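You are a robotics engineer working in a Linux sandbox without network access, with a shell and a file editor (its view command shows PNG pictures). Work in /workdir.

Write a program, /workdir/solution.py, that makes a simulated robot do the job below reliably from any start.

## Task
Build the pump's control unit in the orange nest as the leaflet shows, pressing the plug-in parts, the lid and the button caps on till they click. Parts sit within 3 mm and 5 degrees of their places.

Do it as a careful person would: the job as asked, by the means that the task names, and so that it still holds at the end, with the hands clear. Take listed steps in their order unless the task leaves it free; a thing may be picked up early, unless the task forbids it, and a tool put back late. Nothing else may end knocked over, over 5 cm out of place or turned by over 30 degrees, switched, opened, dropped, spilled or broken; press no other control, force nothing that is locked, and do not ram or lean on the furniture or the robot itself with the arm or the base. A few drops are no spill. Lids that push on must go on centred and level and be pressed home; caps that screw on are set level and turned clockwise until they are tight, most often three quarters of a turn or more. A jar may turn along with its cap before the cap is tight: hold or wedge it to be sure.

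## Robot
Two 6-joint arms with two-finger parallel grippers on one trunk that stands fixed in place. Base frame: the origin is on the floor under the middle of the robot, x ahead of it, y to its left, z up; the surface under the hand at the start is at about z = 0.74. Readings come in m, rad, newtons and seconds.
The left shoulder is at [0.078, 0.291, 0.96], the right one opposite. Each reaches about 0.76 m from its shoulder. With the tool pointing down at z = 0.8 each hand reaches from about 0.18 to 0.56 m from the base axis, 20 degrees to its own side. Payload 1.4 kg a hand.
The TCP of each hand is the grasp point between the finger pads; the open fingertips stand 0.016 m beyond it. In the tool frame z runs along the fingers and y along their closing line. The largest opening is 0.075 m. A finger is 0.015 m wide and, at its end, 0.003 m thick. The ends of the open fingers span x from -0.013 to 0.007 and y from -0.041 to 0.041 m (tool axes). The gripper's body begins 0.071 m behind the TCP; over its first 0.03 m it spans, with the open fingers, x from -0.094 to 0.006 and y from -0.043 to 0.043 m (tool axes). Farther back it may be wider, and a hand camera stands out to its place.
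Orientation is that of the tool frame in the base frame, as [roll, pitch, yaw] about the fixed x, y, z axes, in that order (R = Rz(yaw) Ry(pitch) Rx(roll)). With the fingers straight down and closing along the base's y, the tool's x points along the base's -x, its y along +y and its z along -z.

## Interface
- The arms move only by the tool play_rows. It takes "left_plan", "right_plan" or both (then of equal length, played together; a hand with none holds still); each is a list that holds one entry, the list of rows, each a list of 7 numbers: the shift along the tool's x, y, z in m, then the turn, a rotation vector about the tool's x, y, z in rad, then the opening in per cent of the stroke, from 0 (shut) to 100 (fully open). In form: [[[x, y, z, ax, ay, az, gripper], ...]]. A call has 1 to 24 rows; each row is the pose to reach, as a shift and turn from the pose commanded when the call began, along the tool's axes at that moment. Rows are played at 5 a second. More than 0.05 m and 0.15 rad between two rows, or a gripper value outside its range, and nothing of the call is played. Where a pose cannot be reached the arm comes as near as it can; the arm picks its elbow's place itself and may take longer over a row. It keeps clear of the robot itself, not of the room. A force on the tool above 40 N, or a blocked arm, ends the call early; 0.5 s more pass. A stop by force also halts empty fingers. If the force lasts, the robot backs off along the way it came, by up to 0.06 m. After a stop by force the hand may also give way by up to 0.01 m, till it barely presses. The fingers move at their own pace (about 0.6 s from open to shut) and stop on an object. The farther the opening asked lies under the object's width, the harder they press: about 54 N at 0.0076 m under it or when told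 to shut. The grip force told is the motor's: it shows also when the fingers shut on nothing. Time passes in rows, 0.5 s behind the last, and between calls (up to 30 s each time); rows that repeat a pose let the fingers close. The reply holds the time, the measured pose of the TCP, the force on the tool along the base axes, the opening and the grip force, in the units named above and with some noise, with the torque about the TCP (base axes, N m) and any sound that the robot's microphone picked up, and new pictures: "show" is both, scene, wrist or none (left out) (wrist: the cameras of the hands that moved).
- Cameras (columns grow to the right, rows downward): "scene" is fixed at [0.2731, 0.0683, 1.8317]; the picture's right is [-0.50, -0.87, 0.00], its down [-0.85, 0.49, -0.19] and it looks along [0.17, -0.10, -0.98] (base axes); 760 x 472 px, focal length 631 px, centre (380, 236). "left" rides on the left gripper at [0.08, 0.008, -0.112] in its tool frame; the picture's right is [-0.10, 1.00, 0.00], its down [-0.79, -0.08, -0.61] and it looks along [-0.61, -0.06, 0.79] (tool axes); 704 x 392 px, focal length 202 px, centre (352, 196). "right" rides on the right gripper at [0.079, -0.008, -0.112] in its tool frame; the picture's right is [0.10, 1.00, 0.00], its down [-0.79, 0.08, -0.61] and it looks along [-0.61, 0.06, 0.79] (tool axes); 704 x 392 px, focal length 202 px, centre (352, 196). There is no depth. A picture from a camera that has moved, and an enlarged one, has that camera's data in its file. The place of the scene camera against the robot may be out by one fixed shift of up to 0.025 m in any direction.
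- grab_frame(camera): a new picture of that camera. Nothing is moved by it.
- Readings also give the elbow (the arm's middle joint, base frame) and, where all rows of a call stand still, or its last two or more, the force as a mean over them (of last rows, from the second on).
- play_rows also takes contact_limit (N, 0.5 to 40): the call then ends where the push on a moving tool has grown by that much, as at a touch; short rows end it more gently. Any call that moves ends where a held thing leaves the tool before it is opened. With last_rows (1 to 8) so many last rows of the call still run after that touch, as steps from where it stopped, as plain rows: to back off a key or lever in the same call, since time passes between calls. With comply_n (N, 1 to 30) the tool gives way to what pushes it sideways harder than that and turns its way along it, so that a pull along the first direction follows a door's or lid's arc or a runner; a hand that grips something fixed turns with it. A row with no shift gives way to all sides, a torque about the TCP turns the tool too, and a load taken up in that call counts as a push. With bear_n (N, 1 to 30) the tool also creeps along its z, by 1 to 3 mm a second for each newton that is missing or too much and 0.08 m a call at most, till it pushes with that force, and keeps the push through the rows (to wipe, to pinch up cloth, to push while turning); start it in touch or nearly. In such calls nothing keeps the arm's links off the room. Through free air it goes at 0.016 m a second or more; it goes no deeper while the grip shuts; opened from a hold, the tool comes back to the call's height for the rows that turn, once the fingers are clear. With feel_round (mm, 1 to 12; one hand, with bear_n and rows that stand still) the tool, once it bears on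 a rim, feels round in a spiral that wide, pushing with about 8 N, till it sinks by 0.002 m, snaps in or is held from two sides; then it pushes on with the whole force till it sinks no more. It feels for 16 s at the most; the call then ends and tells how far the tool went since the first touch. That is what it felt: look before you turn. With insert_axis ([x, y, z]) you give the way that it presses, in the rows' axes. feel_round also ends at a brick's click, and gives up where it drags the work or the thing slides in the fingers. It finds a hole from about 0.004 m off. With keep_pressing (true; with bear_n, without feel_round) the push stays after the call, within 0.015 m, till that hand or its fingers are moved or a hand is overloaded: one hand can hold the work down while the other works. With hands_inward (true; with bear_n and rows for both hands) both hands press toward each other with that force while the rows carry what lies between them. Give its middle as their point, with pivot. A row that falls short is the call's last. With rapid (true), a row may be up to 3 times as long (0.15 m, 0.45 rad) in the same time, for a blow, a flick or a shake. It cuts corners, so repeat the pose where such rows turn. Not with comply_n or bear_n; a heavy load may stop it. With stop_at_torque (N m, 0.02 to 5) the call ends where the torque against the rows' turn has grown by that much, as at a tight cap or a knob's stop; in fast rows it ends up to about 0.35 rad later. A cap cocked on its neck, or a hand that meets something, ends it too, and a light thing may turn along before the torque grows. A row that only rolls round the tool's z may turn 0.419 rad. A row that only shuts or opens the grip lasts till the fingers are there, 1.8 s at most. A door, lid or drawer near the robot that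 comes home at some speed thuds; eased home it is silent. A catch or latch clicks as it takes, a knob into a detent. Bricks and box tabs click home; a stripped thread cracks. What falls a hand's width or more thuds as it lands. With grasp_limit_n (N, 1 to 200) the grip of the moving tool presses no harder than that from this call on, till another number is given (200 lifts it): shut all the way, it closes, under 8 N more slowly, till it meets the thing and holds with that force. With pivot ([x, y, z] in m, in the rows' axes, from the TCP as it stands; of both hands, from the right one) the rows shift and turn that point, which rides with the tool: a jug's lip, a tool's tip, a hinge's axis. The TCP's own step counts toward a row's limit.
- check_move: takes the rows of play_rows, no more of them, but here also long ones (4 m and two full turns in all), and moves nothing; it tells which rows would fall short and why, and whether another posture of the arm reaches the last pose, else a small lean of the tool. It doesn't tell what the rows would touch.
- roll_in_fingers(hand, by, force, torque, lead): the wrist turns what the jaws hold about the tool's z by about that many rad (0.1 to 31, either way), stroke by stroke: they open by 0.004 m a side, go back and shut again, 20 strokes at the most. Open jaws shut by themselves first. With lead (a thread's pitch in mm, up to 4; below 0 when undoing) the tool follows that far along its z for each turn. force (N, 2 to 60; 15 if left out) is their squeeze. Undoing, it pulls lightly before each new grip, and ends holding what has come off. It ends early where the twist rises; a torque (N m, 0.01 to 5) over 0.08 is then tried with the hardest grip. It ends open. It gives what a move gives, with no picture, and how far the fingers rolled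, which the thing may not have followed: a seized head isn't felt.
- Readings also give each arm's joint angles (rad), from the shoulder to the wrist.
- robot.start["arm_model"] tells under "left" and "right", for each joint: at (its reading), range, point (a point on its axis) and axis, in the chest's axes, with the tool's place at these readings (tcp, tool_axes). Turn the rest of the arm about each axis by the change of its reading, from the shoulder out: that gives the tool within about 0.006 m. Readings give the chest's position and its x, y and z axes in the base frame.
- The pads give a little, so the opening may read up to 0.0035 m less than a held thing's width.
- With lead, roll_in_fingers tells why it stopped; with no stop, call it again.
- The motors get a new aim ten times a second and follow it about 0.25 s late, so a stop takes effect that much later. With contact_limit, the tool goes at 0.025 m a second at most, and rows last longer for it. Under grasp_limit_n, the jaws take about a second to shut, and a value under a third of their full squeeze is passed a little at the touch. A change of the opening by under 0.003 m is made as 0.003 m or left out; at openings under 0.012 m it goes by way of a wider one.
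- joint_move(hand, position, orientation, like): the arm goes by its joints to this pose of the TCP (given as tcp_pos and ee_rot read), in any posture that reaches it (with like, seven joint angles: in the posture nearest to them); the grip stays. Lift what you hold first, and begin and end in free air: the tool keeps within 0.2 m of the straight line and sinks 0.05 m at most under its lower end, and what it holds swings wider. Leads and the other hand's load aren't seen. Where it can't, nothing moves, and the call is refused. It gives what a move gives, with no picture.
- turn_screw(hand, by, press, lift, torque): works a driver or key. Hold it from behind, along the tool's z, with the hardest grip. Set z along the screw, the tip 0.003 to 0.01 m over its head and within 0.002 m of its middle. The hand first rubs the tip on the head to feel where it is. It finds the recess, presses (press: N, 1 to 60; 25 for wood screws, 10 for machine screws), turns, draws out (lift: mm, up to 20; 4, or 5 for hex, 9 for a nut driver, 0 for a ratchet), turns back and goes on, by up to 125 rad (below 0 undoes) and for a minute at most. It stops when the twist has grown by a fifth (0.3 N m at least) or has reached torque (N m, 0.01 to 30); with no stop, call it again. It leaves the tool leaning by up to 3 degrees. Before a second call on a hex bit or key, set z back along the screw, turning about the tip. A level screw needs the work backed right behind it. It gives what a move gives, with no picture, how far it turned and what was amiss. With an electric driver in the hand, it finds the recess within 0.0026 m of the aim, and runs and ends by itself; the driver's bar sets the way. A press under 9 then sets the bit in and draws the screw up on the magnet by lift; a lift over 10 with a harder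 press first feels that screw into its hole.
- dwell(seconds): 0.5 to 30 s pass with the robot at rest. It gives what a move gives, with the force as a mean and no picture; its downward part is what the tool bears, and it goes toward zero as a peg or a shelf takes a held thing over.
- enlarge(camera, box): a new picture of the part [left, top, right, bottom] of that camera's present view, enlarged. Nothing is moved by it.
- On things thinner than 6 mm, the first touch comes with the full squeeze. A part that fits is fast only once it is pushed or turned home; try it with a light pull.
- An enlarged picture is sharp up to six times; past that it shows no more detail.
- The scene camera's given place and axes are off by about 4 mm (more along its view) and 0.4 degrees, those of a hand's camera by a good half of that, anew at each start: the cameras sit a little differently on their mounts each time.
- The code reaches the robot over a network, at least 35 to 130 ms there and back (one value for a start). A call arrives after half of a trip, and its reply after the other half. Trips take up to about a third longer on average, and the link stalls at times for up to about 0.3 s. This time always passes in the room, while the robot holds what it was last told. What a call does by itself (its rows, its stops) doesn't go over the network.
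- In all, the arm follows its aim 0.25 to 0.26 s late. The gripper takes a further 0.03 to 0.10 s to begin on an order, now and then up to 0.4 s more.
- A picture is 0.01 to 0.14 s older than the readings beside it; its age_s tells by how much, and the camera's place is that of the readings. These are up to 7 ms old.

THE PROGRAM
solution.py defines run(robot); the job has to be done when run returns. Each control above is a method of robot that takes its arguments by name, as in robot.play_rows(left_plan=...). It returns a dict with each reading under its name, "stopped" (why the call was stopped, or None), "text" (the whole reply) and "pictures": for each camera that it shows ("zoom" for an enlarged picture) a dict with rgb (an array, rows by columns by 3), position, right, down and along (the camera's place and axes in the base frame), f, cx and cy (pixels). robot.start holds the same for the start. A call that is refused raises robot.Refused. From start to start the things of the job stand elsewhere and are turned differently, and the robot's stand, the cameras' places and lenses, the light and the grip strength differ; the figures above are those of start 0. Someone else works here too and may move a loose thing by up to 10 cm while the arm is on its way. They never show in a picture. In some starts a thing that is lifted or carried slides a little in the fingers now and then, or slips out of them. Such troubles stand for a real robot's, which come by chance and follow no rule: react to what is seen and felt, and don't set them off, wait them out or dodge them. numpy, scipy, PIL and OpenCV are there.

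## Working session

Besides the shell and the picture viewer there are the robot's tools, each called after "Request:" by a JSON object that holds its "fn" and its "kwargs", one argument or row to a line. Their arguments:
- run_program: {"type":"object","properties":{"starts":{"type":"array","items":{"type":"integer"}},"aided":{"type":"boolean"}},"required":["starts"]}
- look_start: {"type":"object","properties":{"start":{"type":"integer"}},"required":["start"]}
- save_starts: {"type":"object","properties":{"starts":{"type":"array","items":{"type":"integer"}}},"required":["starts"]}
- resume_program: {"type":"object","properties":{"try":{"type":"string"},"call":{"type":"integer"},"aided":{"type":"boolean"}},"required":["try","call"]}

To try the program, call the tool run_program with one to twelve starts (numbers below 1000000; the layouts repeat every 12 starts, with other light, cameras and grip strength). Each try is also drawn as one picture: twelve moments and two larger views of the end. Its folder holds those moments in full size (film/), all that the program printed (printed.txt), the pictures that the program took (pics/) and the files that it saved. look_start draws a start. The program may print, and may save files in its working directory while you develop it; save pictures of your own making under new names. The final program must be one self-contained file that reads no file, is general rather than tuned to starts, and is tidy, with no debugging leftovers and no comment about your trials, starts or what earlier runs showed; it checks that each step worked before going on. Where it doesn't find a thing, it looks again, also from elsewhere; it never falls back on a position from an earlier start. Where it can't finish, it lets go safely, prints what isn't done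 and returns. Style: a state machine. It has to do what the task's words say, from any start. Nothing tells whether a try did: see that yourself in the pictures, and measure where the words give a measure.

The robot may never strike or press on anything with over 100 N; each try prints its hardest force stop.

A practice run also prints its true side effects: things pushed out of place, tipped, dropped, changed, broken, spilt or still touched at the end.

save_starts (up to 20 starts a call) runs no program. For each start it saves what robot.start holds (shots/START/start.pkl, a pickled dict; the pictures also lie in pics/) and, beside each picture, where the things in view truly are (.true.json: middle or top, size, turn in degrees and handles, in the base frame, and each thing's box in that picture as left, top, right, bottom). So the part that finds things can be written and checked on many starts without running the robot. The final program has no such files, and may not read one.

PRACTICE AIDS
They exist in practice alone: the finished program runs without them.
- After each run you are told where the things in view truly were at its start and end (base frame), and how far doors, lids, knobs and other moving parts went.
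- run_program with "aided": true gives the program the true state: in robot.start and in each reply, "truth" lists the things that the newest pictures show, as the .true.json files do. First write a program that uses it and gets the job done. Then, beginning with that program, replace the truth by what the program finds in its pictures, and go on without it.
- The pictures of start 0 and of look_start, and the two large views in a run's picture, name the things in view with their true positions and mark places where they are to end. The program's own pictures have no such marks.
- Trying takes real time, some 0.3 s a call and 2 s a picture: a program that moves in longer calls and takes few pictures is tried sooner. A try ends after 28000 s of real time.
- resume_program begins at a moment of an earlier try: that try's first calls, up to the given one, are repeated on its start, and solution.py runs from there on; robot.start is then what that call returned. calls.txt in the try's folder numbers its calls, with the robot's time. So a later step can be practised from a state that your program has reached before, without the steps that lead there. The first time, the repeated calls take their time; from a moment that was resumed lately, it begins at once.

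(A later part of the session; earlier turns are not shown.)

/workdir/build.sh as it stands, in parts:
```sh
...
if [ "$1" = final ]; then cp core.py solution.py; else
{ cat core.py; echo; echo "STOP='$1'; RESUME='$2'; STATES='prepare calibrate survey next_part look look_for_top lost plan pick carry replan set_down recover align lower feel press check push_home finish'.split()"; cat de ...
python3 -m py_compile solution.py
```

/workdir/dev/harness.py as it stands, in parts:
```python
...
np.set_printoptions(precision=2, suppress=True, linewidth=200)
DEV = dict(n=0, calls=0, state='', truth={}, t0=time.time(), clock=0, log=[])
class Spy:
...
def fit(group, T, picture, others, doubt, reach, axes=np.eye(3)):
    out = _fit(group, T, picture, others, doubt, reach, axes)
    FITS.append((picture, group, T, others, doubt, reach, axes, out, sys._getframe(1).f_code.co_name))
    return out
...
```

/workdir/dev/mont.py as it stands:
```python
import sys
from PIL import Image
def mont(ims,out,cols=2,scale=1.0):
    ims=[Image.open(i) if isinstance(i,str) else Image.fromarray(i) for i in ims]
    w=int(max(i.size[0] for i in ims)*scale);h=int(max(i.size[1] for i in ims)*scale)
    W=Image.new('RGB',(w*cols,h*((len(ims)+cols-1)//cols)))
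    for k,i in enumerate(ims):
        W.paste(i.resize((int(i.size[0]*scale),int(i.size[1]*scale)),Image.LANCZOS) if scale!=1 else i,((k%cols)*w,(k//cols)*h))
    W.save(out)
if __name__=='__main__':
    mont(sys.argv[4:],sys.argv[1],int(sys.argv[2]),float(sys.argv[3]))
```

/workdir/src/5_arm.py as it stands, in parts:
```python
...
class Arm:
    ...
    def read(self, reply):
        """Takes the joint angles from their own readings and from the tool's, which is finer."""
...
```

Request:
{"fn": "run_program", "kwargs": {
  "starts": [0,1,2,3,4,5,6,7,8,9,10,11],
  "aided": true
}}

```text
start 0: the program ran to its end; ended at 141 s after 73 calls; force stops 0; side effects: none; picture: runs/013_start0/film.png
truly, at the start (base frame, m): black case middle [0.447, 0.318, 0.75], turned -103.0 degrees; heat sink middle [0.634, 0.463, 0.756], turned 100.0 degrees; circuit board middle [0.631, 0.285, 0.754], turned -40.0 degrees; capacitor middle [0.387, 0.016, 0.75], turned -155.0 degrees; relay middle [0.475, -0.042, 0.746], turned -124.0 degrees; fuse carrier middle [0.74, -0.192, 0.746], turned 107.0 degrees; number display middle [0.419, -0.114, 0.749], turned 140.0 degrees; blue lid middle [0.607, -0.128, 0.763], turned 64.0 degrees; red button cap middle [0.33, 0.02, 0.746], turned -21.0 degrees; yellow button cap middle [0.638, 0.036, 0.746], turned 165.0 degrees; white button cap middle [0.425, -0.252, 0.746], turned -120.0 degrees; white button cap middle [0.446, -0.311, 0.746], turned -106.0 degrees
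truly, at the end (base frame, m): black case middle [0.447, 0.318, 0.75], turned -103.0 degrees; heat sink middle [0.634, 0.463, 0.756], turned 100.0 degrees; circuit board middle [0.631, 0.285, 0.754], turned -40.0 degrees; capacitor middle [0.387, 0.016, 0.75], turned -155.0 degrees; relay middle [0.475, -0.042, 0.746], turned -124.0 degrees; fuse carrier middle [0.74, -0.192, 0.746], turned 107.0 degrees; number display middle [0.419, -0.114, 0.749], turned 140.0 degrees; blue lid middle [0.607, -0.128, 0.763], turned 64.0 degrees; red button cap middle [0.33, 0.02, 0.746], turned -21.0 degrees; yellow button cap middle [0.638, 0.036, 0.746], turned 165.0 degrees; white button cap middle [0.425, -0.252, 0.746], turned -120.0 degrees; white button cap middle [0.446, -0.311, 0.746], turned -106.0 degrees; leaflet middle [0.829, 0.093, 0.873], turned -88.0 degrees
[0 0s 0r] prepare 
[2 2s 3r] calibrate 
      fit 5 fit_part/metal=0.38
      fit 8 fit_part/metal=0.09
      fit 11 fit_part/metal=0.35
      fit 14 fit_part/metal=0.37
      fit 17 fit_part/metal=0.29
      fit 20 fit_part/metal=0.47
      fit 21 find_fingers/hidden=0.77
      fit 24 calibrate/metal=0.66
      fit 26 calibrate/metal=0.75
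      fit 29 calibrate/metal=0.66
      fit 32 calibrate/metal=0.83
      fit 35 calibrate/metal=0.69
      fit 37 calibrate/metal=0.67
      fit 42 fit_part/metal=0.72
      fit 43 find_fingers/hidden=0.73
      fit 46 calibrate/metal=0.71
      fit 48 calibrate/metal=0.79
      fit 50 calibrate/metal=0.82
      fit 53 calibrate/metal=0.67
      fit 56 calibrate/metal=0.73
       left [-1.07 -0.17  0.53  0.45  2.    3.07] [ 0.19  1.09 -1.04 -2.54 -2.58  1.49]
       right [ 0.16  0.54  0.21  1.82 -1.68  1.06] [-3.85 -1.91  0.45 -1.24 -2.03 -2.11]
       nest [513.58  95.31 748.4 ] -90.4 14 rms [5.94 1.42 0.9 ] [0.22 0.29 0.25]
      fit 59 calibrate/metal=0.67
[59 113s 141r] survey 
      fit 63 fit_part/blue=0.57 fit_part/black=0.48
      fit 61 fit_part/green=0.51
[73 141s 178r] next_part 
[73 141s 178r] plan case
gave up: dev stop

start 1: the program ran to its end; ended at 113 s after 56 calls; force stops 0; side effects: none; picture: runs/013_start1/film.png
truly, at the start (base frame, m): black case middle [0.549, 0.215, 0.75], turned -170.0 degrees; heat sink middle [0.674, 0.196, 0.756], turned -16.0 degrees; circuit board middle [0.578, 0.409, 0.754], turned -115.0 degrees; capacitor middle [0.382, 0.187, 0.75], turned -39.0 degrees; relay middle [0.38, -0.017, 0.746], turned -121.0 degrees; fuse carrier middle [0.574, -0.42, 0.746], turned -159.0 degrees; number display middle [0.329, -0.338, 0.749], turned 9.0 degrees; blue lid middle [0.618, -0.184, 0.763], turned 42.0 degrees; red button cap middle [0.332, 0.022, 0.746], turned -146.0 degrees; yellow button cap middle [0.327, -0.088, 0.746], turned 179.0 degrees; white button cap middle [0.401, -0.106, 0.746], turned -23.0 degrees; white button cap middle [0.511, -0.408, 0.746], turned -164.0 degrees
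truly, at the end (base frame, m): black case middle [0.549, 0.215, 0.75], turned -170.0 degrees; heat sink middle [0.674, 0.196, 0.756], turned -16.0 degrees; circuit board middle [0.578, 0.409, 0.754], turned -115.0 degrees; capacitor middle [0.382, 0.187, 0.75], turned -39.0 degrees; relay middle [0.38, -0.017, 0.746], turned -121.0 degrees; fuse carrier middle [0.574, -0.42, 0.746], turned -159.0 degrees; number display middle [0.329, -0.338, 0.749], turned 9.0 degrees; blue lid middle [0.618, -0.184, 0.763], turned 42.0 degrees; red button cap middle [0.332, 0.022, 0.746], turned -146.0 degrees; yellow button cap middle [0.327, -0.088, 0.746], turned 179.0 degrees; white button cap middle [0.401, -0.106, 0.746], turned -23.0 degrees; white button cap middle [0.511, -0.408, 0.746], turned -164.0 degrees; leaflet middle [0.832, 0.055, 0.873], turned -90.0 degrees
[0 0s 0r] prepare 
[2 3s 3r] calibrate 
      fit 5 fit_part/metal=0.74
      fit 6 find_fingers/hidden=0.83
      fit 9 calibrate/metal=0.65
      fit 11 calibrate/metal=0.77
      fit 14 calibrate/metal=0.72
      fit 17 calibrate/metal=0.81
      fit 20 calibrate/metal=0.78
      fit 22 calibrate/metal=0.74
      fit 27 fit_part/metal=0.68
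      fit 28 find_fingers/hidden=0.79
      fit 31 calibrate/metal=0.73
      fit 33 calibrate/metal=0.73
      fit 35 calibrate/metal=0.69
      fit 38 calibrate/metal=0.66
      fit 40 calibrate/metal=0.71
       left [ 0.3   0.14  0.55  0.96 -0.03  2.14] [-2.28 -0.09  1.23  3.98 -2.99  0.51]
       right [ 0.85  0.3   0.23  0.88 -2.36  2.64] [ 2.58  1.93 -1.02 -1.78  0.82 -0.42]
       nest [514.22  49.47 748.4 ] -89.8 14 rms [1.42 0.92 0.8 ] [0.16 0.15 0.19]
      fit 43 calibrate/metal=0.75
[43 91s 109r] survey 
      fit 47 fit_part/blue=0.59
      fit 45 fit_part/black=0.55 fit_part/green=0.60
[56 112s 137r] next_part 
[56 112s 137r] plan case
gave up: dev stop

start 2: the program ran to its end; ended at 120 s after 57 calls; force stops 0; side effects: none; picture: runs/013_start2/film.png
truly, at the start (base frame, m): black case middle [0.371, 0.178, 0.75], turned 32.0 degrees; heat sink middle [0.604, 0.142, 0.756], turned 25.0 degrees; circuit board middle [0.568, 0.247, 0.754], turned -165.0 degrees; capacitor middle [0.306, -0.282, 0.75], turned 76.0 degrees; relay middle [0.361, -0.397, 0.746], turned 145.0 degrees; fuse carrier middle [0.439, -0.438, 0.746], turned -12.0 degrees; number display middle [0.239, -0.108, 0.749], turned -114.0 degrees; blue lid middle [0.584, -0.218, 0.763], turned 105.0 degrees; red button cap middle [0.607, -0.456, 0.746], turned -14.0 degrees; yellow button cap middle [0.456, -0.261, 0.746], turned 115.0 degrees; white button cap middle [0.262, -0.201, 0.746], turned -171.0 degrees; white button cap middle [0.342, -0.138, 0.746], turned 176.0 degrees
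truly, at the end (base frame, m): black case middle [0.371, 0.178, 0.75], turned 32.0 degrees; heat sink middle [0.604, 0.142, 0.756], turned 25.0 degrees; circuit board middle [0.568, 0.247, 0.754], turned -165.0 degrees; capacitor middle [0.306, -0.282, 0.75], turned 76.0 degrees; relay middle [0.361, -0.397, 0.746], turned 145.0 degrees; fuse carrier middle [0.439, -0.438, 0.746], turned -12.0 degrees; number display middle [0.239, -0.108, 0.749], turned -114.0 degrees; blue lid middle [0.584, -0.218, 0.763], turned 105.0 degrees; red button cap middle [0.607, -0.456, 0.746], turned -14.0 degrees; yellow button cap middle [0.456, -0.261, 0.746], turned 115.0 degrees; white button cap middle [0.262, -0.201, 0.746], turned -171.0 degrees; white button cap middle [0.342, -0.138, 0.746], turned 176.0 degrees; leaflet middle [0.775, 0.034, 0.873], turned -90.0 degrees
[0 0s 0r] prepare 
[2 3s 3r] calibrate 
      fit 5 fit_part/metal=0.63
      fit 6 find_fingers/hidden=0.77
      fit 9 calibrate/metal=0.59
      fit 11 calibrate/metal=0.77
      fit 14 calibrate/metal=0.63
      fit 17 calibrate/metal=0.85
      fit 20 calibrate/metal=0.67
      fit 22 calibrate/metal=0.66
      fit 27 fit_part/metal=0.66
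      fit 28 find_fingers/hidden=0.76
      fit 31 calibrate/metal=0.69
      fit 33 calibrate/metal=0.83
      fit 36 calibrate/metal=0.74
      fit 39 calibrate/metal=0.76
      fit 42 calibrate/metal=0.68
       left [-0.86 -0.14  0.31 -2.08  0.83 -0.83] [ 3.96 -2.53 -0.65  0.83  0.09  2.65]
       right [ 0.31 -0.12  0.43 -0.76 -2.38  1.41] [-2.09  1.63 -0.2  -2.08 -3.94 -0.69]
       nest [523.83  -5.43 748.4 ] -90.6 14 rms [1.45 0.84 0.83] [0.16 0.23 0.23]
      fit 44 calibrate/metal=0.82
[44 100s 128r] survey 
      fit 53 fit_part/blue=0.59 fit_part/black=0.55
      fit 46 fit_part/green=0.64
[57 120s 159r] next_part 
[57 120s 159r] plan case
gave up: dev stop

start 3: the program ran to its end; ended at 144 s after 79 calls; force stops 0; side effects: none; picture: runs/013_start3/film.png
truly, at the start (base frame, m): black case middle [0.29, 0.307, 0.75], turned -119.0 degrees; heat sink middle [0.477, 0.483, 0.756], turned 155.0 degrees; circuit board middle [0.569, 0.283, 0.754], turned 19.0 degrees; capacitor middle [0.632, -0.285, 0.75], turned -42.0 degrees; relay middle [0.475, -0.034, 0.746], turned 90.0 degrees; fuse carrier middle [0.438, -0.117, 0.746], turned 101.0 degrees; number display middle [0.35, -0.125, 0.749], turned -70.0 degrees; blue lid middle [0.608, -0.159, 0.763], turned -88.0 degrees; red button cap middle [0.405, 0.037, 0.746], turned -48.0 degrees; yellow button cap middle [0.467, -0.226, 0.746], turned -51.0 degrees; white button cap middle [0.591, -0.411, 0.746], turned -83.0 degrees; white button cap middle [0.518, -0.258, 0.746], turned 23.0 degrees
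truly, at the end (base frame, m): black case middle [0.29, 0.307, 0.75], turned -119.0 degrees; heat sink middle [0.477, 0.483, 0.756], turned 155.0 degrees; circuit board middle [0.569, 0.283, 0.754], turned 19.0 degrees; capacitor middle [0.632, -0.285, 0.75], turned -42.0 degrees; relay middle [0.475, -0.034, 0.746], turned 90.0 degrees; fuse carrier middle [0.438, -0.117, 0.746], turned 101.0 degrees; number display middle [0.35, -0.125, 0.749], turned -70.0 degrees; blue lid middle [0.608, -0.159, 0.763], turned -88.0 degrees; red button cap middle [0.405, 0.037, 0.746], turned -48.0 degrees; yellow button cap middle [0.467, -0.226, 0.746], turned -51.0 degrees; white button cap middle [0.591, -0.411, 0.746], turned -83.0 degrees; white button cap middle [0.518, -0.258, 0.746], turned 23.0 degrees; leaflet middle [0.825, 0.128, 0.873], turned -91.0 degrees
[0 0s 0r] prepare 
[2 3s 3r] calibrate 
      fit 5 fit_part/metal=0.38
      fit 8 fit_part/metal=0.08
      fit 11 fit_part/metal=0.30
      fit 14 fit_part/metal=0.32
      fit 17 fit_part/metal=0.20
      fit 20 fit_part/metal=0.76
      fit 21 find_fingers/hidden=0.77
      fit 24 calibrate/metal=0.65
      fit 26 calibrate/metal=0.78
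      fit 29 calibrate/metal=0.69
      fit 32 calibrate/metal=0.81
      fit 35 calibrate/metal=0.81
      fit 37 calibrate/metal=0.73
      fit 42 fit_part/metal=0.33
      fit 45 fit_part/metal=0.39
      fit 48 fit_part/metal=0.67
      fit 49 find_fingers/hidden=0.78
      fit 52 calibrate/metal=0.77
      fit 54 calibrate/metal=0.84
      fit 57 calibrate/metal=0.73
      fit 60 calibrate/metal=0.83
      fit 63 calibrate/metal=0.79
       left [-0.18  0.32  0.72  2.93  1.41 -1.81] [ 0.79  0.56  1.38  4.23  3.17 -2.3 ]
       right [ 0.5   0.35  0.33  3.6  -1.14 -2.32] [ 1.36 -0.48 -1.91 -3.48 -2.17  0.03]
       nest [503.6  102.71 748.4 ] -89.9 14 rms [2.04 1.66 1.08] [0.35 0.17 0.18]
      fit 65 calibrate/metal=0.73
[65 118s 149r] survey 
      fit 69 fit_part/blue=0.68 fit_part/black=0.48
      fit 67 fit_part/green=0.61
[79 144s 179r] next_part 
[79 144s 179r] plan case
gave up: dev stop

start 4: the program ran to its end; ended at 146 s after 73 calls; force stops 0; side effects: none; picture: runs/013_start4/film.png
truly, at the start (base frame, m): black case middle [0.313, 0.242, 0.75], turned 16.0 degrees; heat sink middle [0.606, 0.239, 0.756], turned 101.0 degrees; circuit board middle [0.629, 0.467, 0.754], turned 95.0 degrees; capacitor middle [0.646, 0.102, 0.75], turned -117.0 degrees; relay middle [0.518, -0.284, 0.746], turned 47.0 degrees; fuse carrier middle [0.354, -0.149, 0.746], turned 55.0 degrees; number display middle [0.409, -0.018, 0.749], turned -68.0 degrees; blue lid middle [0.558, -0.066, 0.763], turned 18.0 degrees; red button cap middle [0.292, -0.01, 0.746], turned 137.0 degrees; yellow button cap middle [0.496, -0.384, 0.746], turned -41.0 degrees; white button cap middle [0.735, -0.16, 0.746], turned 19.0 degrees; white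 button cap middle [0.497, -0.239, 0.746], turned 20.0 degrees
truly, at the end (base frame, m): black case middle [0.313, 0.242, 0.75], turned 16.0 degrees; heat sink middle [0.606, 0.239, 0.756], turned 101.0 degrees; circuit board middle [0.629, 0.467, 0.754], turned 95.0 degrees; capacitor middle [0.646, 0.102, 0.75], turned -117.0 degrees; relay middle [0.518, -0.284, 0.746], turned 47.0 degrees; fuse carrier middle [0.354, -0.149, 0.746], turned 55.0 degrees; number display middle [0.409, -0.018, 0.749], turned -68.0 degrees; blue lid middle [0.558, -0.066, 0.763], turned 18.0 degrees; red button cap middle [0.292, -0.01, 0.746], turned 137.0 degrees; yellow button cap middle [0.496, -0.384, 0.746], turned -41.0 degrees; white button cap middle [0.735, -0.16, 0.746], turned 19.0 degrees; white button cap middle [0.497, -0.239, 0.746], turned 20.0 degrees; leaflet middle [0.809, 0.091, 0.873], turned -95.0 degrees
[0 0s 0r] prepare 
[2 3s 3r] calibrate 
      fit 5 fit_part/metal=0.38
      fit 8 fit_part/metal=0.22
      fit 11 fit_part/metal=0.33
      fit 14 fit_part/metal=0.39
      fit 17 fit_part/metal=0.37
      fit 20 fit_part/metal=0.71
      fit 21 find_fingers/hidden=0.80
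      fit 24 calibrate/metal=0.63
      fit 26 calibrate/metal=0.68
      fit 29 calibrate/metal=0.65
      fit 32 calibrate/metal=0.80
      fit 35 calibrate/metal=0.71
      fit 37 calibrate/metal=0.80
      fit 42 fit_part/metal=0.77
      fit 43 find_fingers/hidden=0.79
      fit 46 calibrate/metal=0.71
      fit 48 calibrate/metal=0.80
      fit 51 calibrate/metal=0.66
      fit 54 calibrate/metal=0.82
      fit 57 calibrate/metal=0.72
       left [ 0.3  -0.05  0.6   1.27  0.24  4.82] [ 1.94 -0.15 -3.79  2.97  4.39 -2.17]
       right [-0.47  0.87 -0.57  2.95  0.23 -0.11] [ 0.89 -0.19 -0.8  -1.24 -3.2  -0.17]
       nest [513.37  97.98 748.4 ] -90.1 14 rms [1.68 1.52 0.98] [0.23 0.33 0.27]
      fit 59 calibrate/metal=0.70
[59 118s 147r] survey 
      fit 63 fit_part/blue=0.63 fit_part/black=0.56
      fit 73 fit_part/green=0.56
[73 146s 185r] next_part 
[73 146s 185r] plan case
gave up: dev stop

start 5: the program ran to its end; ended at 125 s after 59 calls; force stops 0; side effects: none; picture: runs/013_start5/film.png
truly, at the start (base frame, m): black case middle [0.485, 0.345, 0.75], turned 168.0 degrees; heat sink middle [0.422, 0.526, 0.756], turned -145.0 degrees; circuit board middle [0.68, 0.417, 0.754], turned 141.0 degrees; capacitor middle [0.425, 0.113, 0.75], turned -40.0 degrees; relay middle [0.445, 0.221, 0.746], turned 117.0 degrees; fuse carrier middle [0.439, 0.172, 0.746], turned -154.0 degrees; number display middle [0.525, -0.04, 0.749], turned 82.0 degrees; blue lid middle [0.656, -0.073, 0.763], turned 102.0 degrees; red button cap middle [0.442, -0.119, 0.746], turned -63.0 degrees; yellow button cap middle [0.456, -0.009, 0.746], turned 18.0 degrees; white button cap middle [0.344, -0.01, 0.746], turned 46.0 degrees; white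 button cap middle [0.361, 0.039, 0.746], turned -175.0 degrees
truly, at the end (base frame, m): black case middle [0.485, 0.345, 0.75], turned 168.0 degrees; heat sink middle [0.422, 0.526, 0.756], turned -145.0 degrees; circuit board middle [0.68, 0.417, 0.754], turned 141.0 degrees; capacitor middle [0.425, 0.113, 0.75], turned -40.0 degrees; relay middle [0.445, 0.221, 0.746], turned 117.0 degrees; fuse carrier middle [0.439, 0.172, 0.746], turned -154.0 degrees; number display middle [0.525, -0.04, 0.749], turned 82.0 degrees; blue lid middle [0.656, -0.073, 0.763], turned 102.0 degrees; red button cap middle [0.442, -0.119, 0.746], turned -63.0 degrees; yellow button cap middle [0.456, -0.009, 0.746], turned 18.0 degrees; white button cap middle [0.344, -0.01, 0.746], turned 46.0 degrees; white button cap middle [0.361, 0.039, 0.746], turned -175.0 degrees; leaflet middle [0.867, 0.104, 0.873], turned -89.0 degrees
[0 0s 0r] prepare 
[2 3s 3r] calibrate 
      fit 5 fit_part/metal=0.69
      fit 6 find_fingers/hidden=0.70
      fit 9 calibrate/metal=0.67
      fit 11 calibrate/metal=0.88
      fit 14 calibrate/metal=0.69
      fit 17 calibrate/metal=0.71
      fit 20 calibrate/metal=0.80
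      fit 23 calibrate/metal=0.66
      fit 29 fit_part/metal=0.70
      fit 30 find_fingers/hidden=0.74
      fit 33 calibrate/metal=0.76
      fit 35 calibrate/metal=0.72
      fit 37 calibrate/metal=0.74
      fit 40 calibrate/metal=0.86
      fit 42 calibrate/metal=0.72
       left [-0.28  0.38 -0.46 -1.36  0.13  1.86] [-1.68 -0.26 -1.6   1.52 -0.11 -1.68]
       right [-1.22  0.5  -0.01 -0.73  1.74 -0.11] [ 2.82  0.98 -4.76 -0.1  -1.45 -0.95]
       nest [577.09 146.38 748.4 ] -90.5 14 rms [1.65 1.2  0.68] [0.12 0.21 0.22]
      fit 45 calibrate/metal=0.76
[45 98s 115r] survey 
      fit 49 fit_part/blue=0.58 fit_part/black=0.47
      fit 47 fit_part/green=0.54
[59 125s 153r] next_part 
[59 125s 153r] plan case
gave up: dev stop

start 6: the program ran to its end; ended at 118 s after 57 calls; force stops 0; side effects: none; picture: runs/013_start6/film.png
truly, at the start (base frame, m): black case middle [0.389, 0.128, 0.75], turned -90.0 degrees; heat sink middle [0.636, 0.168, 0.756], turned -37.0 degrees; circuit board middle [0.417, 0.311, 0.754], turned 92.0 degrees; capacitor middle [0.4, -0.212, 0.75], turned 158.0 degrees; relay middle [0.272, -0.147, 0.746], turned -78.0 degrees; fuse carrier middle [0.314, -0.298, 0.746], turned -95.0 degrees; number display middle [0.371, -0.062, 0.749], turned 85.0 degrees; blue lid middle [0.567, -0.269, 0.763], turned -41.0 degrees; red button cap middle [0.639, -0.076, 0.746], turned 81.0 degrees; yellow button cap middle [0.413, -0.424, 0.746], turned -145.0 degrees; white button cap middle [0.533, -0.387, 0.746], turned -179.0 degrees; white button cap middle [0.597, -0.456, 0.746], turned 150.0 degrees
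truly, at the end (base frame, m): black case middle [0.389, 0.128, 0.75], turned -90.0 degrees; heat sink middle [0.636, 0.168, 0.756], turned -37.0 degrees; circuit board middle [0.417, 0.311, 0.754], turned 92.0 degrees; capacitor middle [0.4, -0.212, 0.75], turned 158.0 degrees; relay middle [0.272, -0.147, 0.746], turned -78.0 degrees; fuse carrier middle [0.314, -0.298, 0.746], turned -95.0 degrees; number display middle [0.371, -0.062, 0.749], turned 85.0 degrees; blue lid middle [0.567, -0.269, 0.763], turned -41.0 degrees; red button cap middle [0.639, -0.076, 0.746], turned 81.0 degrees; yellow button cap middle [0.413, -0.424, 0.746], turned -145.0 degrees; white button cap middle [0.533, -0.387, 0.746], turned -179.0 degrees; white button cap middle [0.597, -0.456, 0.746], turned 150.0 degrees; leaflet middle [0.83, -0.135, 0.873], turned -89.0 degrees
[0 0s 0r] prepare 
[2 3s 3r] calibrate 
      fit 5 fit_part/metal=0.78
      fit 6 find_fingers/hidden=0.81
      fit 9 calibrate/metal=0.69
      fit 11 calibrate/metal=0.78
      fit 14 calibrate/metal=0.70
      fit 17 calibrate/metal=0.71
      fit 20 calibrate/metal=0.68
      fit 22 calibrate/metal=0.76
      fit 27 fit_part/metal=0.66
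      fit 28 find_fingers/hidden=0.78
      fit 31 calibrate/metal=0.68
      fit 33 calibrate/metal=0.68
      fit 35 calibrate/metal=0.76
      fit 38 calibrate/metal=0.63
      fit 41 calibrate/metal=0.75
       left [-0.67  0.71 -0.66 -1.43 -2.64  0.  ] [-2.05 -1.28 -0.3   4.57 -1.67 -0.31]
       right [-1.12  0.47 -0.07  1.55 -1.61  2.31] [ 2.38 -0.01 -4.27 -2.58  0.3  -1.4 ]
       nest [518.74 -65.68 748.4 ] -91.6 14 rms [1.38 1.26 0.85] [0.17 0.19 0.2 ]
      fit 44 calibrate/metal=0.69
[44 97s 117r] survey 
      fit 48 fit_part/blue=0.65 fit_part/green=0.53
      fit 53 fit_part/black=0.57
[57 118s 153r] next_part 
[57 118s 153r] plan case
gave up: dev stop

start 7: the program ran to its end; ended at 130 s after 59 calls; force stops 0; side effects: none; picture: runs/013_start7/film.png
truly, at the start (base frame, m): black case middle [0.497, 0.311, 0.75], turned 96.0 degrees; heat sink middle [0.301, 0.311, 0.756], turned 91.0 degrees; circuit board middle [0.624, 0.289, 0.754], turned 0.0 degrees; capacitor middle [0.311, -0.112, 0.75], turned -100.0 degrees; relay middle [0.449, -0.224, 0.746], turned 165.0 degrees; fuse carrier middle [0.632, 0.062, 0.746], turned 67.0 degrees; number display middle [0.693, -0.021, 0.749], turned 49.0 degrees; blue lid middle [0.579, -0.097, 0.763], turned -113.0 degrees; red button cap middle [0.522, -0.229, 0.746], turned -72.0 degrees; yellow button cap middle [0.583, -0.296, 0.746], turned -58.0 degrees; white button cap middle [0.365, 0.105, 0.746], turned 120.0 degrees; white button cap middle [0.449, -0.078, 0.746], turned 34.0 degrees
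truly, at the end (base frame, m): black case middle [0.497, 0.311, 0.75], turned 96.0 degrees; heat sink middle [0.301, 0.311, 0.756], turned 91.0 degrees; circuit board middle [0.624, 0.289, 0.754], turned 0.0 degrees; capacitor middle [0.311, -0.112, 0.75], turned -100.0 degrees; relay middle [0.449, -0.224, 0.746], turned 165.0 degrees; fuse carrier middle [0.632, 0.062, 0.746], turned 67.0 degrees; number display middle [0.693, -0.021, 0.749], turned 49.0 degrees; blue lid middle [0.579, -0.097, 0.763], turned -113.0 degrees; red button cap middle [0.522, -0.229, 0.746], turned -72.0 degrees; yellow button cap middle [0.583, -0.296, 0.746], turned -58.0 degrees; white button cap middle [0.365, 0.105, 0.746], turned 120.0 degrees; white button cap middle [0.449, -0.078, 0.746], turned 34.0 degrees; leaflet middle [0.831, 0.106, 0.873], turned -90.0 degrees
[0 0s 0r] prepare 
[2 3s 4r] calibrate 
      fit 5 fit_part/metal=0.78
      fit 6 find_fingers/hidden=0.70
      fit 9 calibrate/metal=0.70
      fit 11 calibrate/metal=0.87
      fit 14 calibrate/metal=0.68
      fit 17 calibrate/metal=0.71
      fit 20 calibrate/metal=0.83
      fit 22 calibrate/metal=0.68
      fit 27 fit_part/metal=0.76
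      fit 28 find_fingers/hidden=0.74
      fit 31 calibrate/metal=0.78
      fit 33 calibrate/metal=0.76
      fit 36 calibrate/metal=0.72
      fit 39 calibrate/metal=0.76
      fit 42 calibrate/metal=0.71
       left [ 0.71 -0.25  0.62 -0.48  0.35  3.63] [-0.02 -0.11  0.75 -3.45 -0.54  1.52]
       right [ 0.94  0.46 -0.52 -1.12 -1.37  2.86] [-0.41  0.93  1.48 -0.33 -0.12 -1.01]
       nest [521.58 102.97 748.4 ] -89.4 14 rms [1.39 0.68 0.55] [0.12 0.17 0.16]
      fit 45 calibrate/metal=0.76
[45 102s 120r] survey 
      fit 49 fit_part/blue=0.65
      fit 56 fit_part/black=0.60
      fit 47 fit_part/green=0.57
[59 130s 157r] next_part 
[59 130s 157r] plan case
gave up: dev stop

start 8: the program ran to its end; ended at 114 s after 56 calls; force stops 0; side effects: none; picture: runs/013_start8/film.png
truly, at the start (base frame, m): black case middle [0.412, 0.295, 0.75], turned -25.0 degrees; heat sink middle [0.537, 0.438, 0.756], turned 140.0 degrees; circuit board middle [0.661, 0.224, 0.754], turned 15.0 degrees; capacitor middle [0.397, -0.113, 0.75], turned 143.0 degrees; relay middle [0.399, -0.023, 0.746], turned 44.0 degrees; fuse carrier middle [0.371, -0.247, 0.746], turned 122.0 degrees; number display middle [0.69, -0.335, 0.749], turned 149.0 degrees; blue lid middle [0.595, -0.152, 0.763], turned 173.0 degrees; red button cap middle [0.454, -0.352, 0.746], turned 93.0 degrees; yellow button cap middle [0.537, -0.407, 0.746], turned 90.0 degrees; white button cap middle [0.319, -0.23, 0.746], turned 63.0 degrees; white button cap middle [0.46, -0.09, 0.746], turned -110.0 degrees
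truly, at the end (base frame, m): black case middle [0.412, 0.295, 0.75], turned -25.0 degrees; heat sink middle [0.537, 0.438, 0.756], turned 140.0 degrees; circuit board middle [0.661, 0.224, 0.754], turned 15.0 degrees; capacitor middle [0.397, -0.113, 0.75], turned 143.0 degrees; relay middle [0.399, -0.023, 0.746], turned 44.0 degrees; fuse carrier middle [0.371, -0.247, 0.746], turned 122.0 degrees; number display middle [0.69, -0.335, 0.749], turned 149.0 degrees; blue lid middle [0.595, -0.152, 0.763], turned 173.0 degrees; red button cap middle [0.454, -0.352, 0.746], turned 93.0 degrees; yellow button cap middle [0.537, -0.407, 0.746], turned 90.0 degrees; white button cap middle [0.319, -0.23, 0.746], turned 63.0 degrees; white button cap middle [0.46, -0.09, 0.746], turned -110.0 degrees; leaflet middle [0.853, -0.048, 0.873], turned -92.0 degrees
[0 0s 0r] prepare 
[2 3s 3r] calibrate 
      fit 5 fit_part/metal=0.81
      fit 6 find_fingers/hidden=0.82
      fit 9 calibrate/metal=0.65
      fit 11 calibrate/metal=0.84
      fit 14 calibrate/metal=0.72
      fit 17 calibrate/metal=0.76
      fit 20 calibrate/metal=0.80
      fit 22 calibrate/metal=0.77
      fit 27 fit_part/metal=0.72
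      fit 28 find_fingers/hidden=0.79
      fit 31 calibrate/metal=0.75
      fit 33 calibrate/metal=0.85
      fit 35 calibrate/metal=0.77
      fit 38 calibrate/metal=0.71
      fit 40 calibrate/metal=0.82
       left [-0.55  0.11  0.33  0.08 -0.79  0.28] [ 0.12  1.43 -2.29  0.35  2.36  2.26]
       right [-1.17  0.46  0.25  2.32  0.46  2.05] [ 0.68  1.59 -2.39 -0.32  0.79 -2.74]
       nest [564.86  41.48 748.4 ] -91.0 14 rms [1.81 1.72 0.86] [0.17 0.16 0.23]
      fit 42 calibrate/metal=0.74
[42 90s 114r] survey 
      fit 46 fit_part/blue=0.73
      fit 51 fit_part/black=0.52
      fit 56 fit_part/green=0.60
[56 114s 152r] next_part 
[56 114s 152r] plan case
gave up: dev stop

start 9: the program ran to its end; ended at 137 s after 65 calls; force stops 0; side effects: none; picture: runs/013_start9/film.png
truly, at the start (base frame, m): black case middle [0.457, 0.551, 0.75], turned 80.0 degrees; heat sink middle [0.285, 0.307, 0.756], turned -34.0 degrees; circuit board middle [0.607, 0.391, 0.754], turned 83.0 degrees; capacitor middle [0.438, 0.265, 0.75], turned -99.0 degrees; relay middle [0.498, -0.304, 0.746], turned -123.0 degrees; fuse carrier middle [0.252, -0.145, 0.746], turned -73.0 degrees; number display middle [0.656, -0.126, 0.749], turned 97.0 degrees; blue lid middle [0.555, -0.068, 0.763], turned 95.0 degrees; red button cap middle [0.435, -0.127, 0.746], turned -32.0 degrees; yellow button cap middle [0.73, -0.163, 0.746], turned -20.0 degrees; white button cap middle [0.53, -0.219, 0.746], turned -4.0 degrees; white button cap middle [0.649, 0.092, 0.746], turned 85.0 degrees
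truly, at the end (base frame, m): black case middle [0.457, 0.551, 0.75], turned 80.0 degrees; heat sink middle [0.285, 0.307, 0.756], turned -34.0 degrees; circuit board middle [0.607, 0.391, 0.754], turned 83.0 degrees; capacitor middle [0.438, 0.265, 0.75], turned -99.0 degrees; relay middle [0.498, -0.304, 0.746], turned -123.0 degrees; fuse carrier middle [0.252, -0.145, 0.746], turned -73.0 degrees; number display middle [0.656, -0.126, 0.749], turned 97.0 degrees; blue lid middle [0.555, -0.068, 0.763], turned 95.0 degrees; red button cap middle [0.435, -0.127, 0.746], turned -32.0 degrees; yellow button cap middle [0.73, -0.163, 0.746], turned -20.0 degrees; white button cap middle [0.53, -0.219, 0.746], turned -4.0 degrees; white button cap middle [0.649, 0.092, 0.746], turned 85.0 degrees; leaflet middle [0.815, 0.108, 0.873], turned -87.0 degrees
[0 0s 0r] prepare 
[2 2s 2r] calibrate 
      fit 5 fit_part/metal=0.47
      fit 6 find_fingers/hidden=0.78
      fit 9 calibrate/metal=0.63
      fit 11 calibrate/metal=0.37
      fit 13 calibrate/metal=0.37
      fit 16 calibrate/metal=0.66
      fit 19 calibrate/metal=0.33
      fit 21 calibrate/metal=0.74
      fit 24 calibrate/metal=0.73
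      fit 26 calibrate/metal=0.86
      fit 29 calibrate/metal=0.72
      fit 34 fit_part/metal=0.67
      fit 35 find_fingers/hidden=0.79
      fit 38 calibrate/metal=0.67
      fit 40 calibrate/metal=0.74
      fit 43 calibrate/metal=0.62
      fit 46 calibrate/metal=0.78
      fit 49 calibrate/metal=0.65
       left [ 0.29 -0.04  0.36 -0.62 -0.85  2.84] [ 3.33 -0.5  -1.53  0.69  0.29  0.5 ]
       right [-0.08  0.58 -0.28  0.76 -1.85 -0.53] [ 0.28  1.24  1.09  2.7   1.5  -2.31]
       nest [521.11 146.65 748.4 ] -90.0 14 rms [2.22 2.73 7.79] [0.64 0.26 0.21]
      fit 51 calibrate/metal=0.68
[51 109s 135r] survey 
      fit 55 fit_part/blue=0.61
      fit 57 fit_part/black=0.56
      fit 65 fit_part/green=0.52
[65 136s 176r] next_part 
[65 136s 176r] plan case
gave up: dev stop

start 10: the program ran to its end; ended at 122 s after 57 calls; force stops 0; side effects: none; picture: runs/013_start10/film.png
truly, at the start (base frame, m): black case middle [0.273, 0.223, 0.75], turned -58.0 degrees; heat sink middle [0.625, 0.314, 0.756], turned 114.0 degrees; circuit board middle [0.477, 0.449, 0.754], turned -172.0 degrees; capacitor middle [0.682, 0.116, 0.75], turned -162.0 degrees; relay middle [0.254, 0.014, 0.746], turned 167.0 degrees; fuse carrier middle [0.361, -0.1, 0.746], turned -77.0 degrees; number display middle [0.4, -0.042, 0.749], turned 8.0 degrees; blue lid middle [0.628, -0.172, 0.763], turned 99.0 degrees; red button cap middle [0.457, -0.154, 0.746], turned -152.0 degrees; yellow button cap middle [0.557, -0.377, 0.746], turned 148.0 degrees; white button cap middle [0.504, -0.074, 0.746], turned 106.0 degrees; white button cap middle [0.639, 0.036, 0.746], turned 42.0 degrees
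truly, at the end (base frame, m): black case middle [0.273, 0.223, 0.75], turned -58.0 degrees; heat sink middle [0.625, 0.314, 0.756], turned 114.0 degrees; circuit board middle [0.477, 0.449, 0.754], turned -172.0 degrees; capacitor middle [0.682, 0.116, 0.75], turned -162.0 degrees; relay middle [0.254, 0.014, 0.746], turned 167.0 degrees; fuse carrier middle [0.361, -0.1, 0.746], turned -77.0 degrees; number display middle [0.4, -0.042, 0.749], turned 8.0 degrees; blue lid middle [0.628, -0.172, 0.763], turned 99.0 degrees; red button cap middle [0.457, -0.154, 0.746], turned -152.0 degrees; yellow button cap middle [0.557, -0.377, 0.746], turned 148.0 degrees; white button cap middle [0.504, -0.074, 0.746], turned 106.0 degrees; white button cap middle [0.639, 0.036, 0.746], turned 42.0 degrees; leaflet middle [0.828, 0.121, 0.873], turned -89.0 degrees
[0 0s 0r] prepare 
[2 2s 3r] calibrate 
      fit 5 fit_part/metal=0.71
      fit 6 find_fingers/hidden=0.77
      fit 9 calibrate/metal=0.63
      fit 11 calibrate/metal=0.84
      fit 14 calibrate/metal=0.65
      fit 17 calibrate/metal=0.69
      fit 20 calibrate/metal=0.80
      fit 22 calibrate/metal=0.78
      fit 27 fit_part/metal=0.75
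      fit 28 find_fingers/hidden=0.79
      fit 31 calibrate/metal=0.73
      fit 33 calibrate/metal=0.82
      fit 35 calibrate/metal=0.73
      fit 38 calibrate/metal=0.72
      fit 41 calibrate/metal=0.69
       left [-1.36 -0.16  0.5  -2.37  2.17 -3.17] [ 0.73  2.2  -0.76 -2.84 -0.47 -0.06]
       right [-0.35  0.4  -0.19 -0.11 -1.03  0.48] [-5.47  1.98  4.   -2.46 -1.97 -1.24]
       nest [525.05  95.47 748.4 ] -90.8 14 rms [1.39 0.94 1.  ] [0.21 0.26 0.21]
      fit 43 calibrate/metal=0.80
[43 94s 122r] survey 
      fit 47 fit_part/blue=0.58 fit_part/black=0.54
      fit 49 fit_part/green=0.59
[57 122s 163r] next_part 
[57 122s 163r] plan case
gave up: dev stop

start 11: the program ran to its end; ended at 123 s after 58 calls; force stops 0; side effects: none; picture: runs/013_start11/film.png
truly, at the start (base frame, m): black case middle [0.527, 0.455, 0.75], turned -52.0 degrees; heat sink middle [0.61, 0.317, 0.756], turned -8.0 degrees; circuit board middle [0.65, 0.115, 0.754], turned -98.0 degrees; capacitor middle [0.364, 0.148, 0.75], turned 91.0 degrees; relay middle [0.343, 0.014, 0.746], turned 51.0 degrees; fuse carrier middle [0.559, -0.231, 0.746], turned 128.0 degrees; number display middle [0.411, -0.037, 0.749], turned 118.0 degrees; blue lid middle [0.626, -0.04, 0.763], turned -87.0 degrees; red button cap middle [0.405, 0.052, 0.746], turned 90.0 degrees; yellow button cap middle [0.455, -0.185, 0.746], turned -147.0 degrees; white button cap middle [0.672, -0.148, 0.746], turned 144.0 degrees; white button cap middle [0.404, -0.107, 0.746], turned 97.0 degrees
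truly, at the end (base frame, m): black case middle [0.527, 0.455, 0.75], turned -52.0 degrees; heat sink middle [0.61, 0.317, 0.756], turned -8.0 degrees; circuit board middle [0.65, 0.115, 0.754], turned -98.0 degrees; capacitor middle [0.364, 0.148, 0.75], turned 91.0 degrees; relay middle [0.343, 0.014, 0.746], turned 51.0 degrees; fuse carrier middle [0.559, -0.231, 0.746], turned 128.0 degrees; number display middle [0.411, -0.037, 0.749], turned 118.0 degrees; blue lid middle [0.626, -0.04, 0.763], turned -87.0 degrees; red button cap middle [0.405, 0.052, 0.746], turned 90.0 degrees; yellow button cap middle [0.455, -0.185, 0.746], turned -147.0 degrees; white button cap middle [0.672, -0.148, 0.746], turned 144.0 degrees; white button cap middle [0.404, -0.107, 0.746], turned 97.0 degrees; leaflet middle [0.818, 0.122, 0.873], turned -90.0 degrees
[0 0s 0r] prepare 
[2 2s 3r] calibrate 
      fit 5 fit_part/metal=0.62
      fit 6 find_fingers/hidden=0.67
      fit 9 calibrate/metal=0.52
      fit 11 calibrate/metal=0.68
      fit 14 calibrate/metal=0.62
      fit 17 calibrate/metal=0.73
      fit 20 calibrate/metal=0.69
      fit 22 calibrate/metal=0.76
      fit 27 fit_part/metal=0.80
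      fit 28 find_fingers/hidden=0.82
      fit 31 calibrate/metal=0.78
      fit 33 calibrate/metal=0.80
      fit 35 calibrate/metal=0.84
      fit 38 calibrate/metal=0.74
      fit 41 calibrate/metal=0.78
       left [ 1.27 -0.5   0.85 -1.37 -1.06 -2.23] [ 0.55 -0.05 -0.44  0.38 -1.89 -0.43]
       right [ 0.44  1.14 -1.53 -0.74 -0.77 -4.62] [-0.36 -0.17 -0.63 -4.15 -0.25  1.67]
       nest [524.88 157.91 748.4 ] -89.3 14 rms [1.62 1.4  1.04] [0.24 0.15 0.22]
      fit 44 calibrate/metal=0.73
[44 97s 131r] survey 
      fit 55 fit_part/blue=0.74
      fit 50 fit_part/black=0.61
      fit 58 fit_part/green=0.48
[58 123s 171r] next_part 
[58 123s 171r] plan case
gave up: dev stop
```

```bash
cd /workdir && python3 - <<'EOF'
s=open('dev/harness.py').read()
s=s.replace("DEV = dict(","""_print = print
_trace = open('trace.txt', 'w', buffering=1)
def print(*a, **k):
    _print(*a, file=_trace)
    if str(a[0]).startswith(('gave up', 'Traceback', 'not done', 'the control', 'move interrupted')) or 'Error' in str(a[0]): _print(str(a[0])[-500:], *a[1:])
DEV = dict(""")
s=s.replace("sys._getframe(1).f_code.co_name","sys._getframe(2 if sys._getframe(1).f_code.co_name == 'fit_part' else 1).f_code.co_name")
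open('dev/harness.py','w').write(s)
EOF
python3 dev/lib.py 013_start0 5 11 14 20 013_start9 5 013_start3 45
```

```text
(no output)
```

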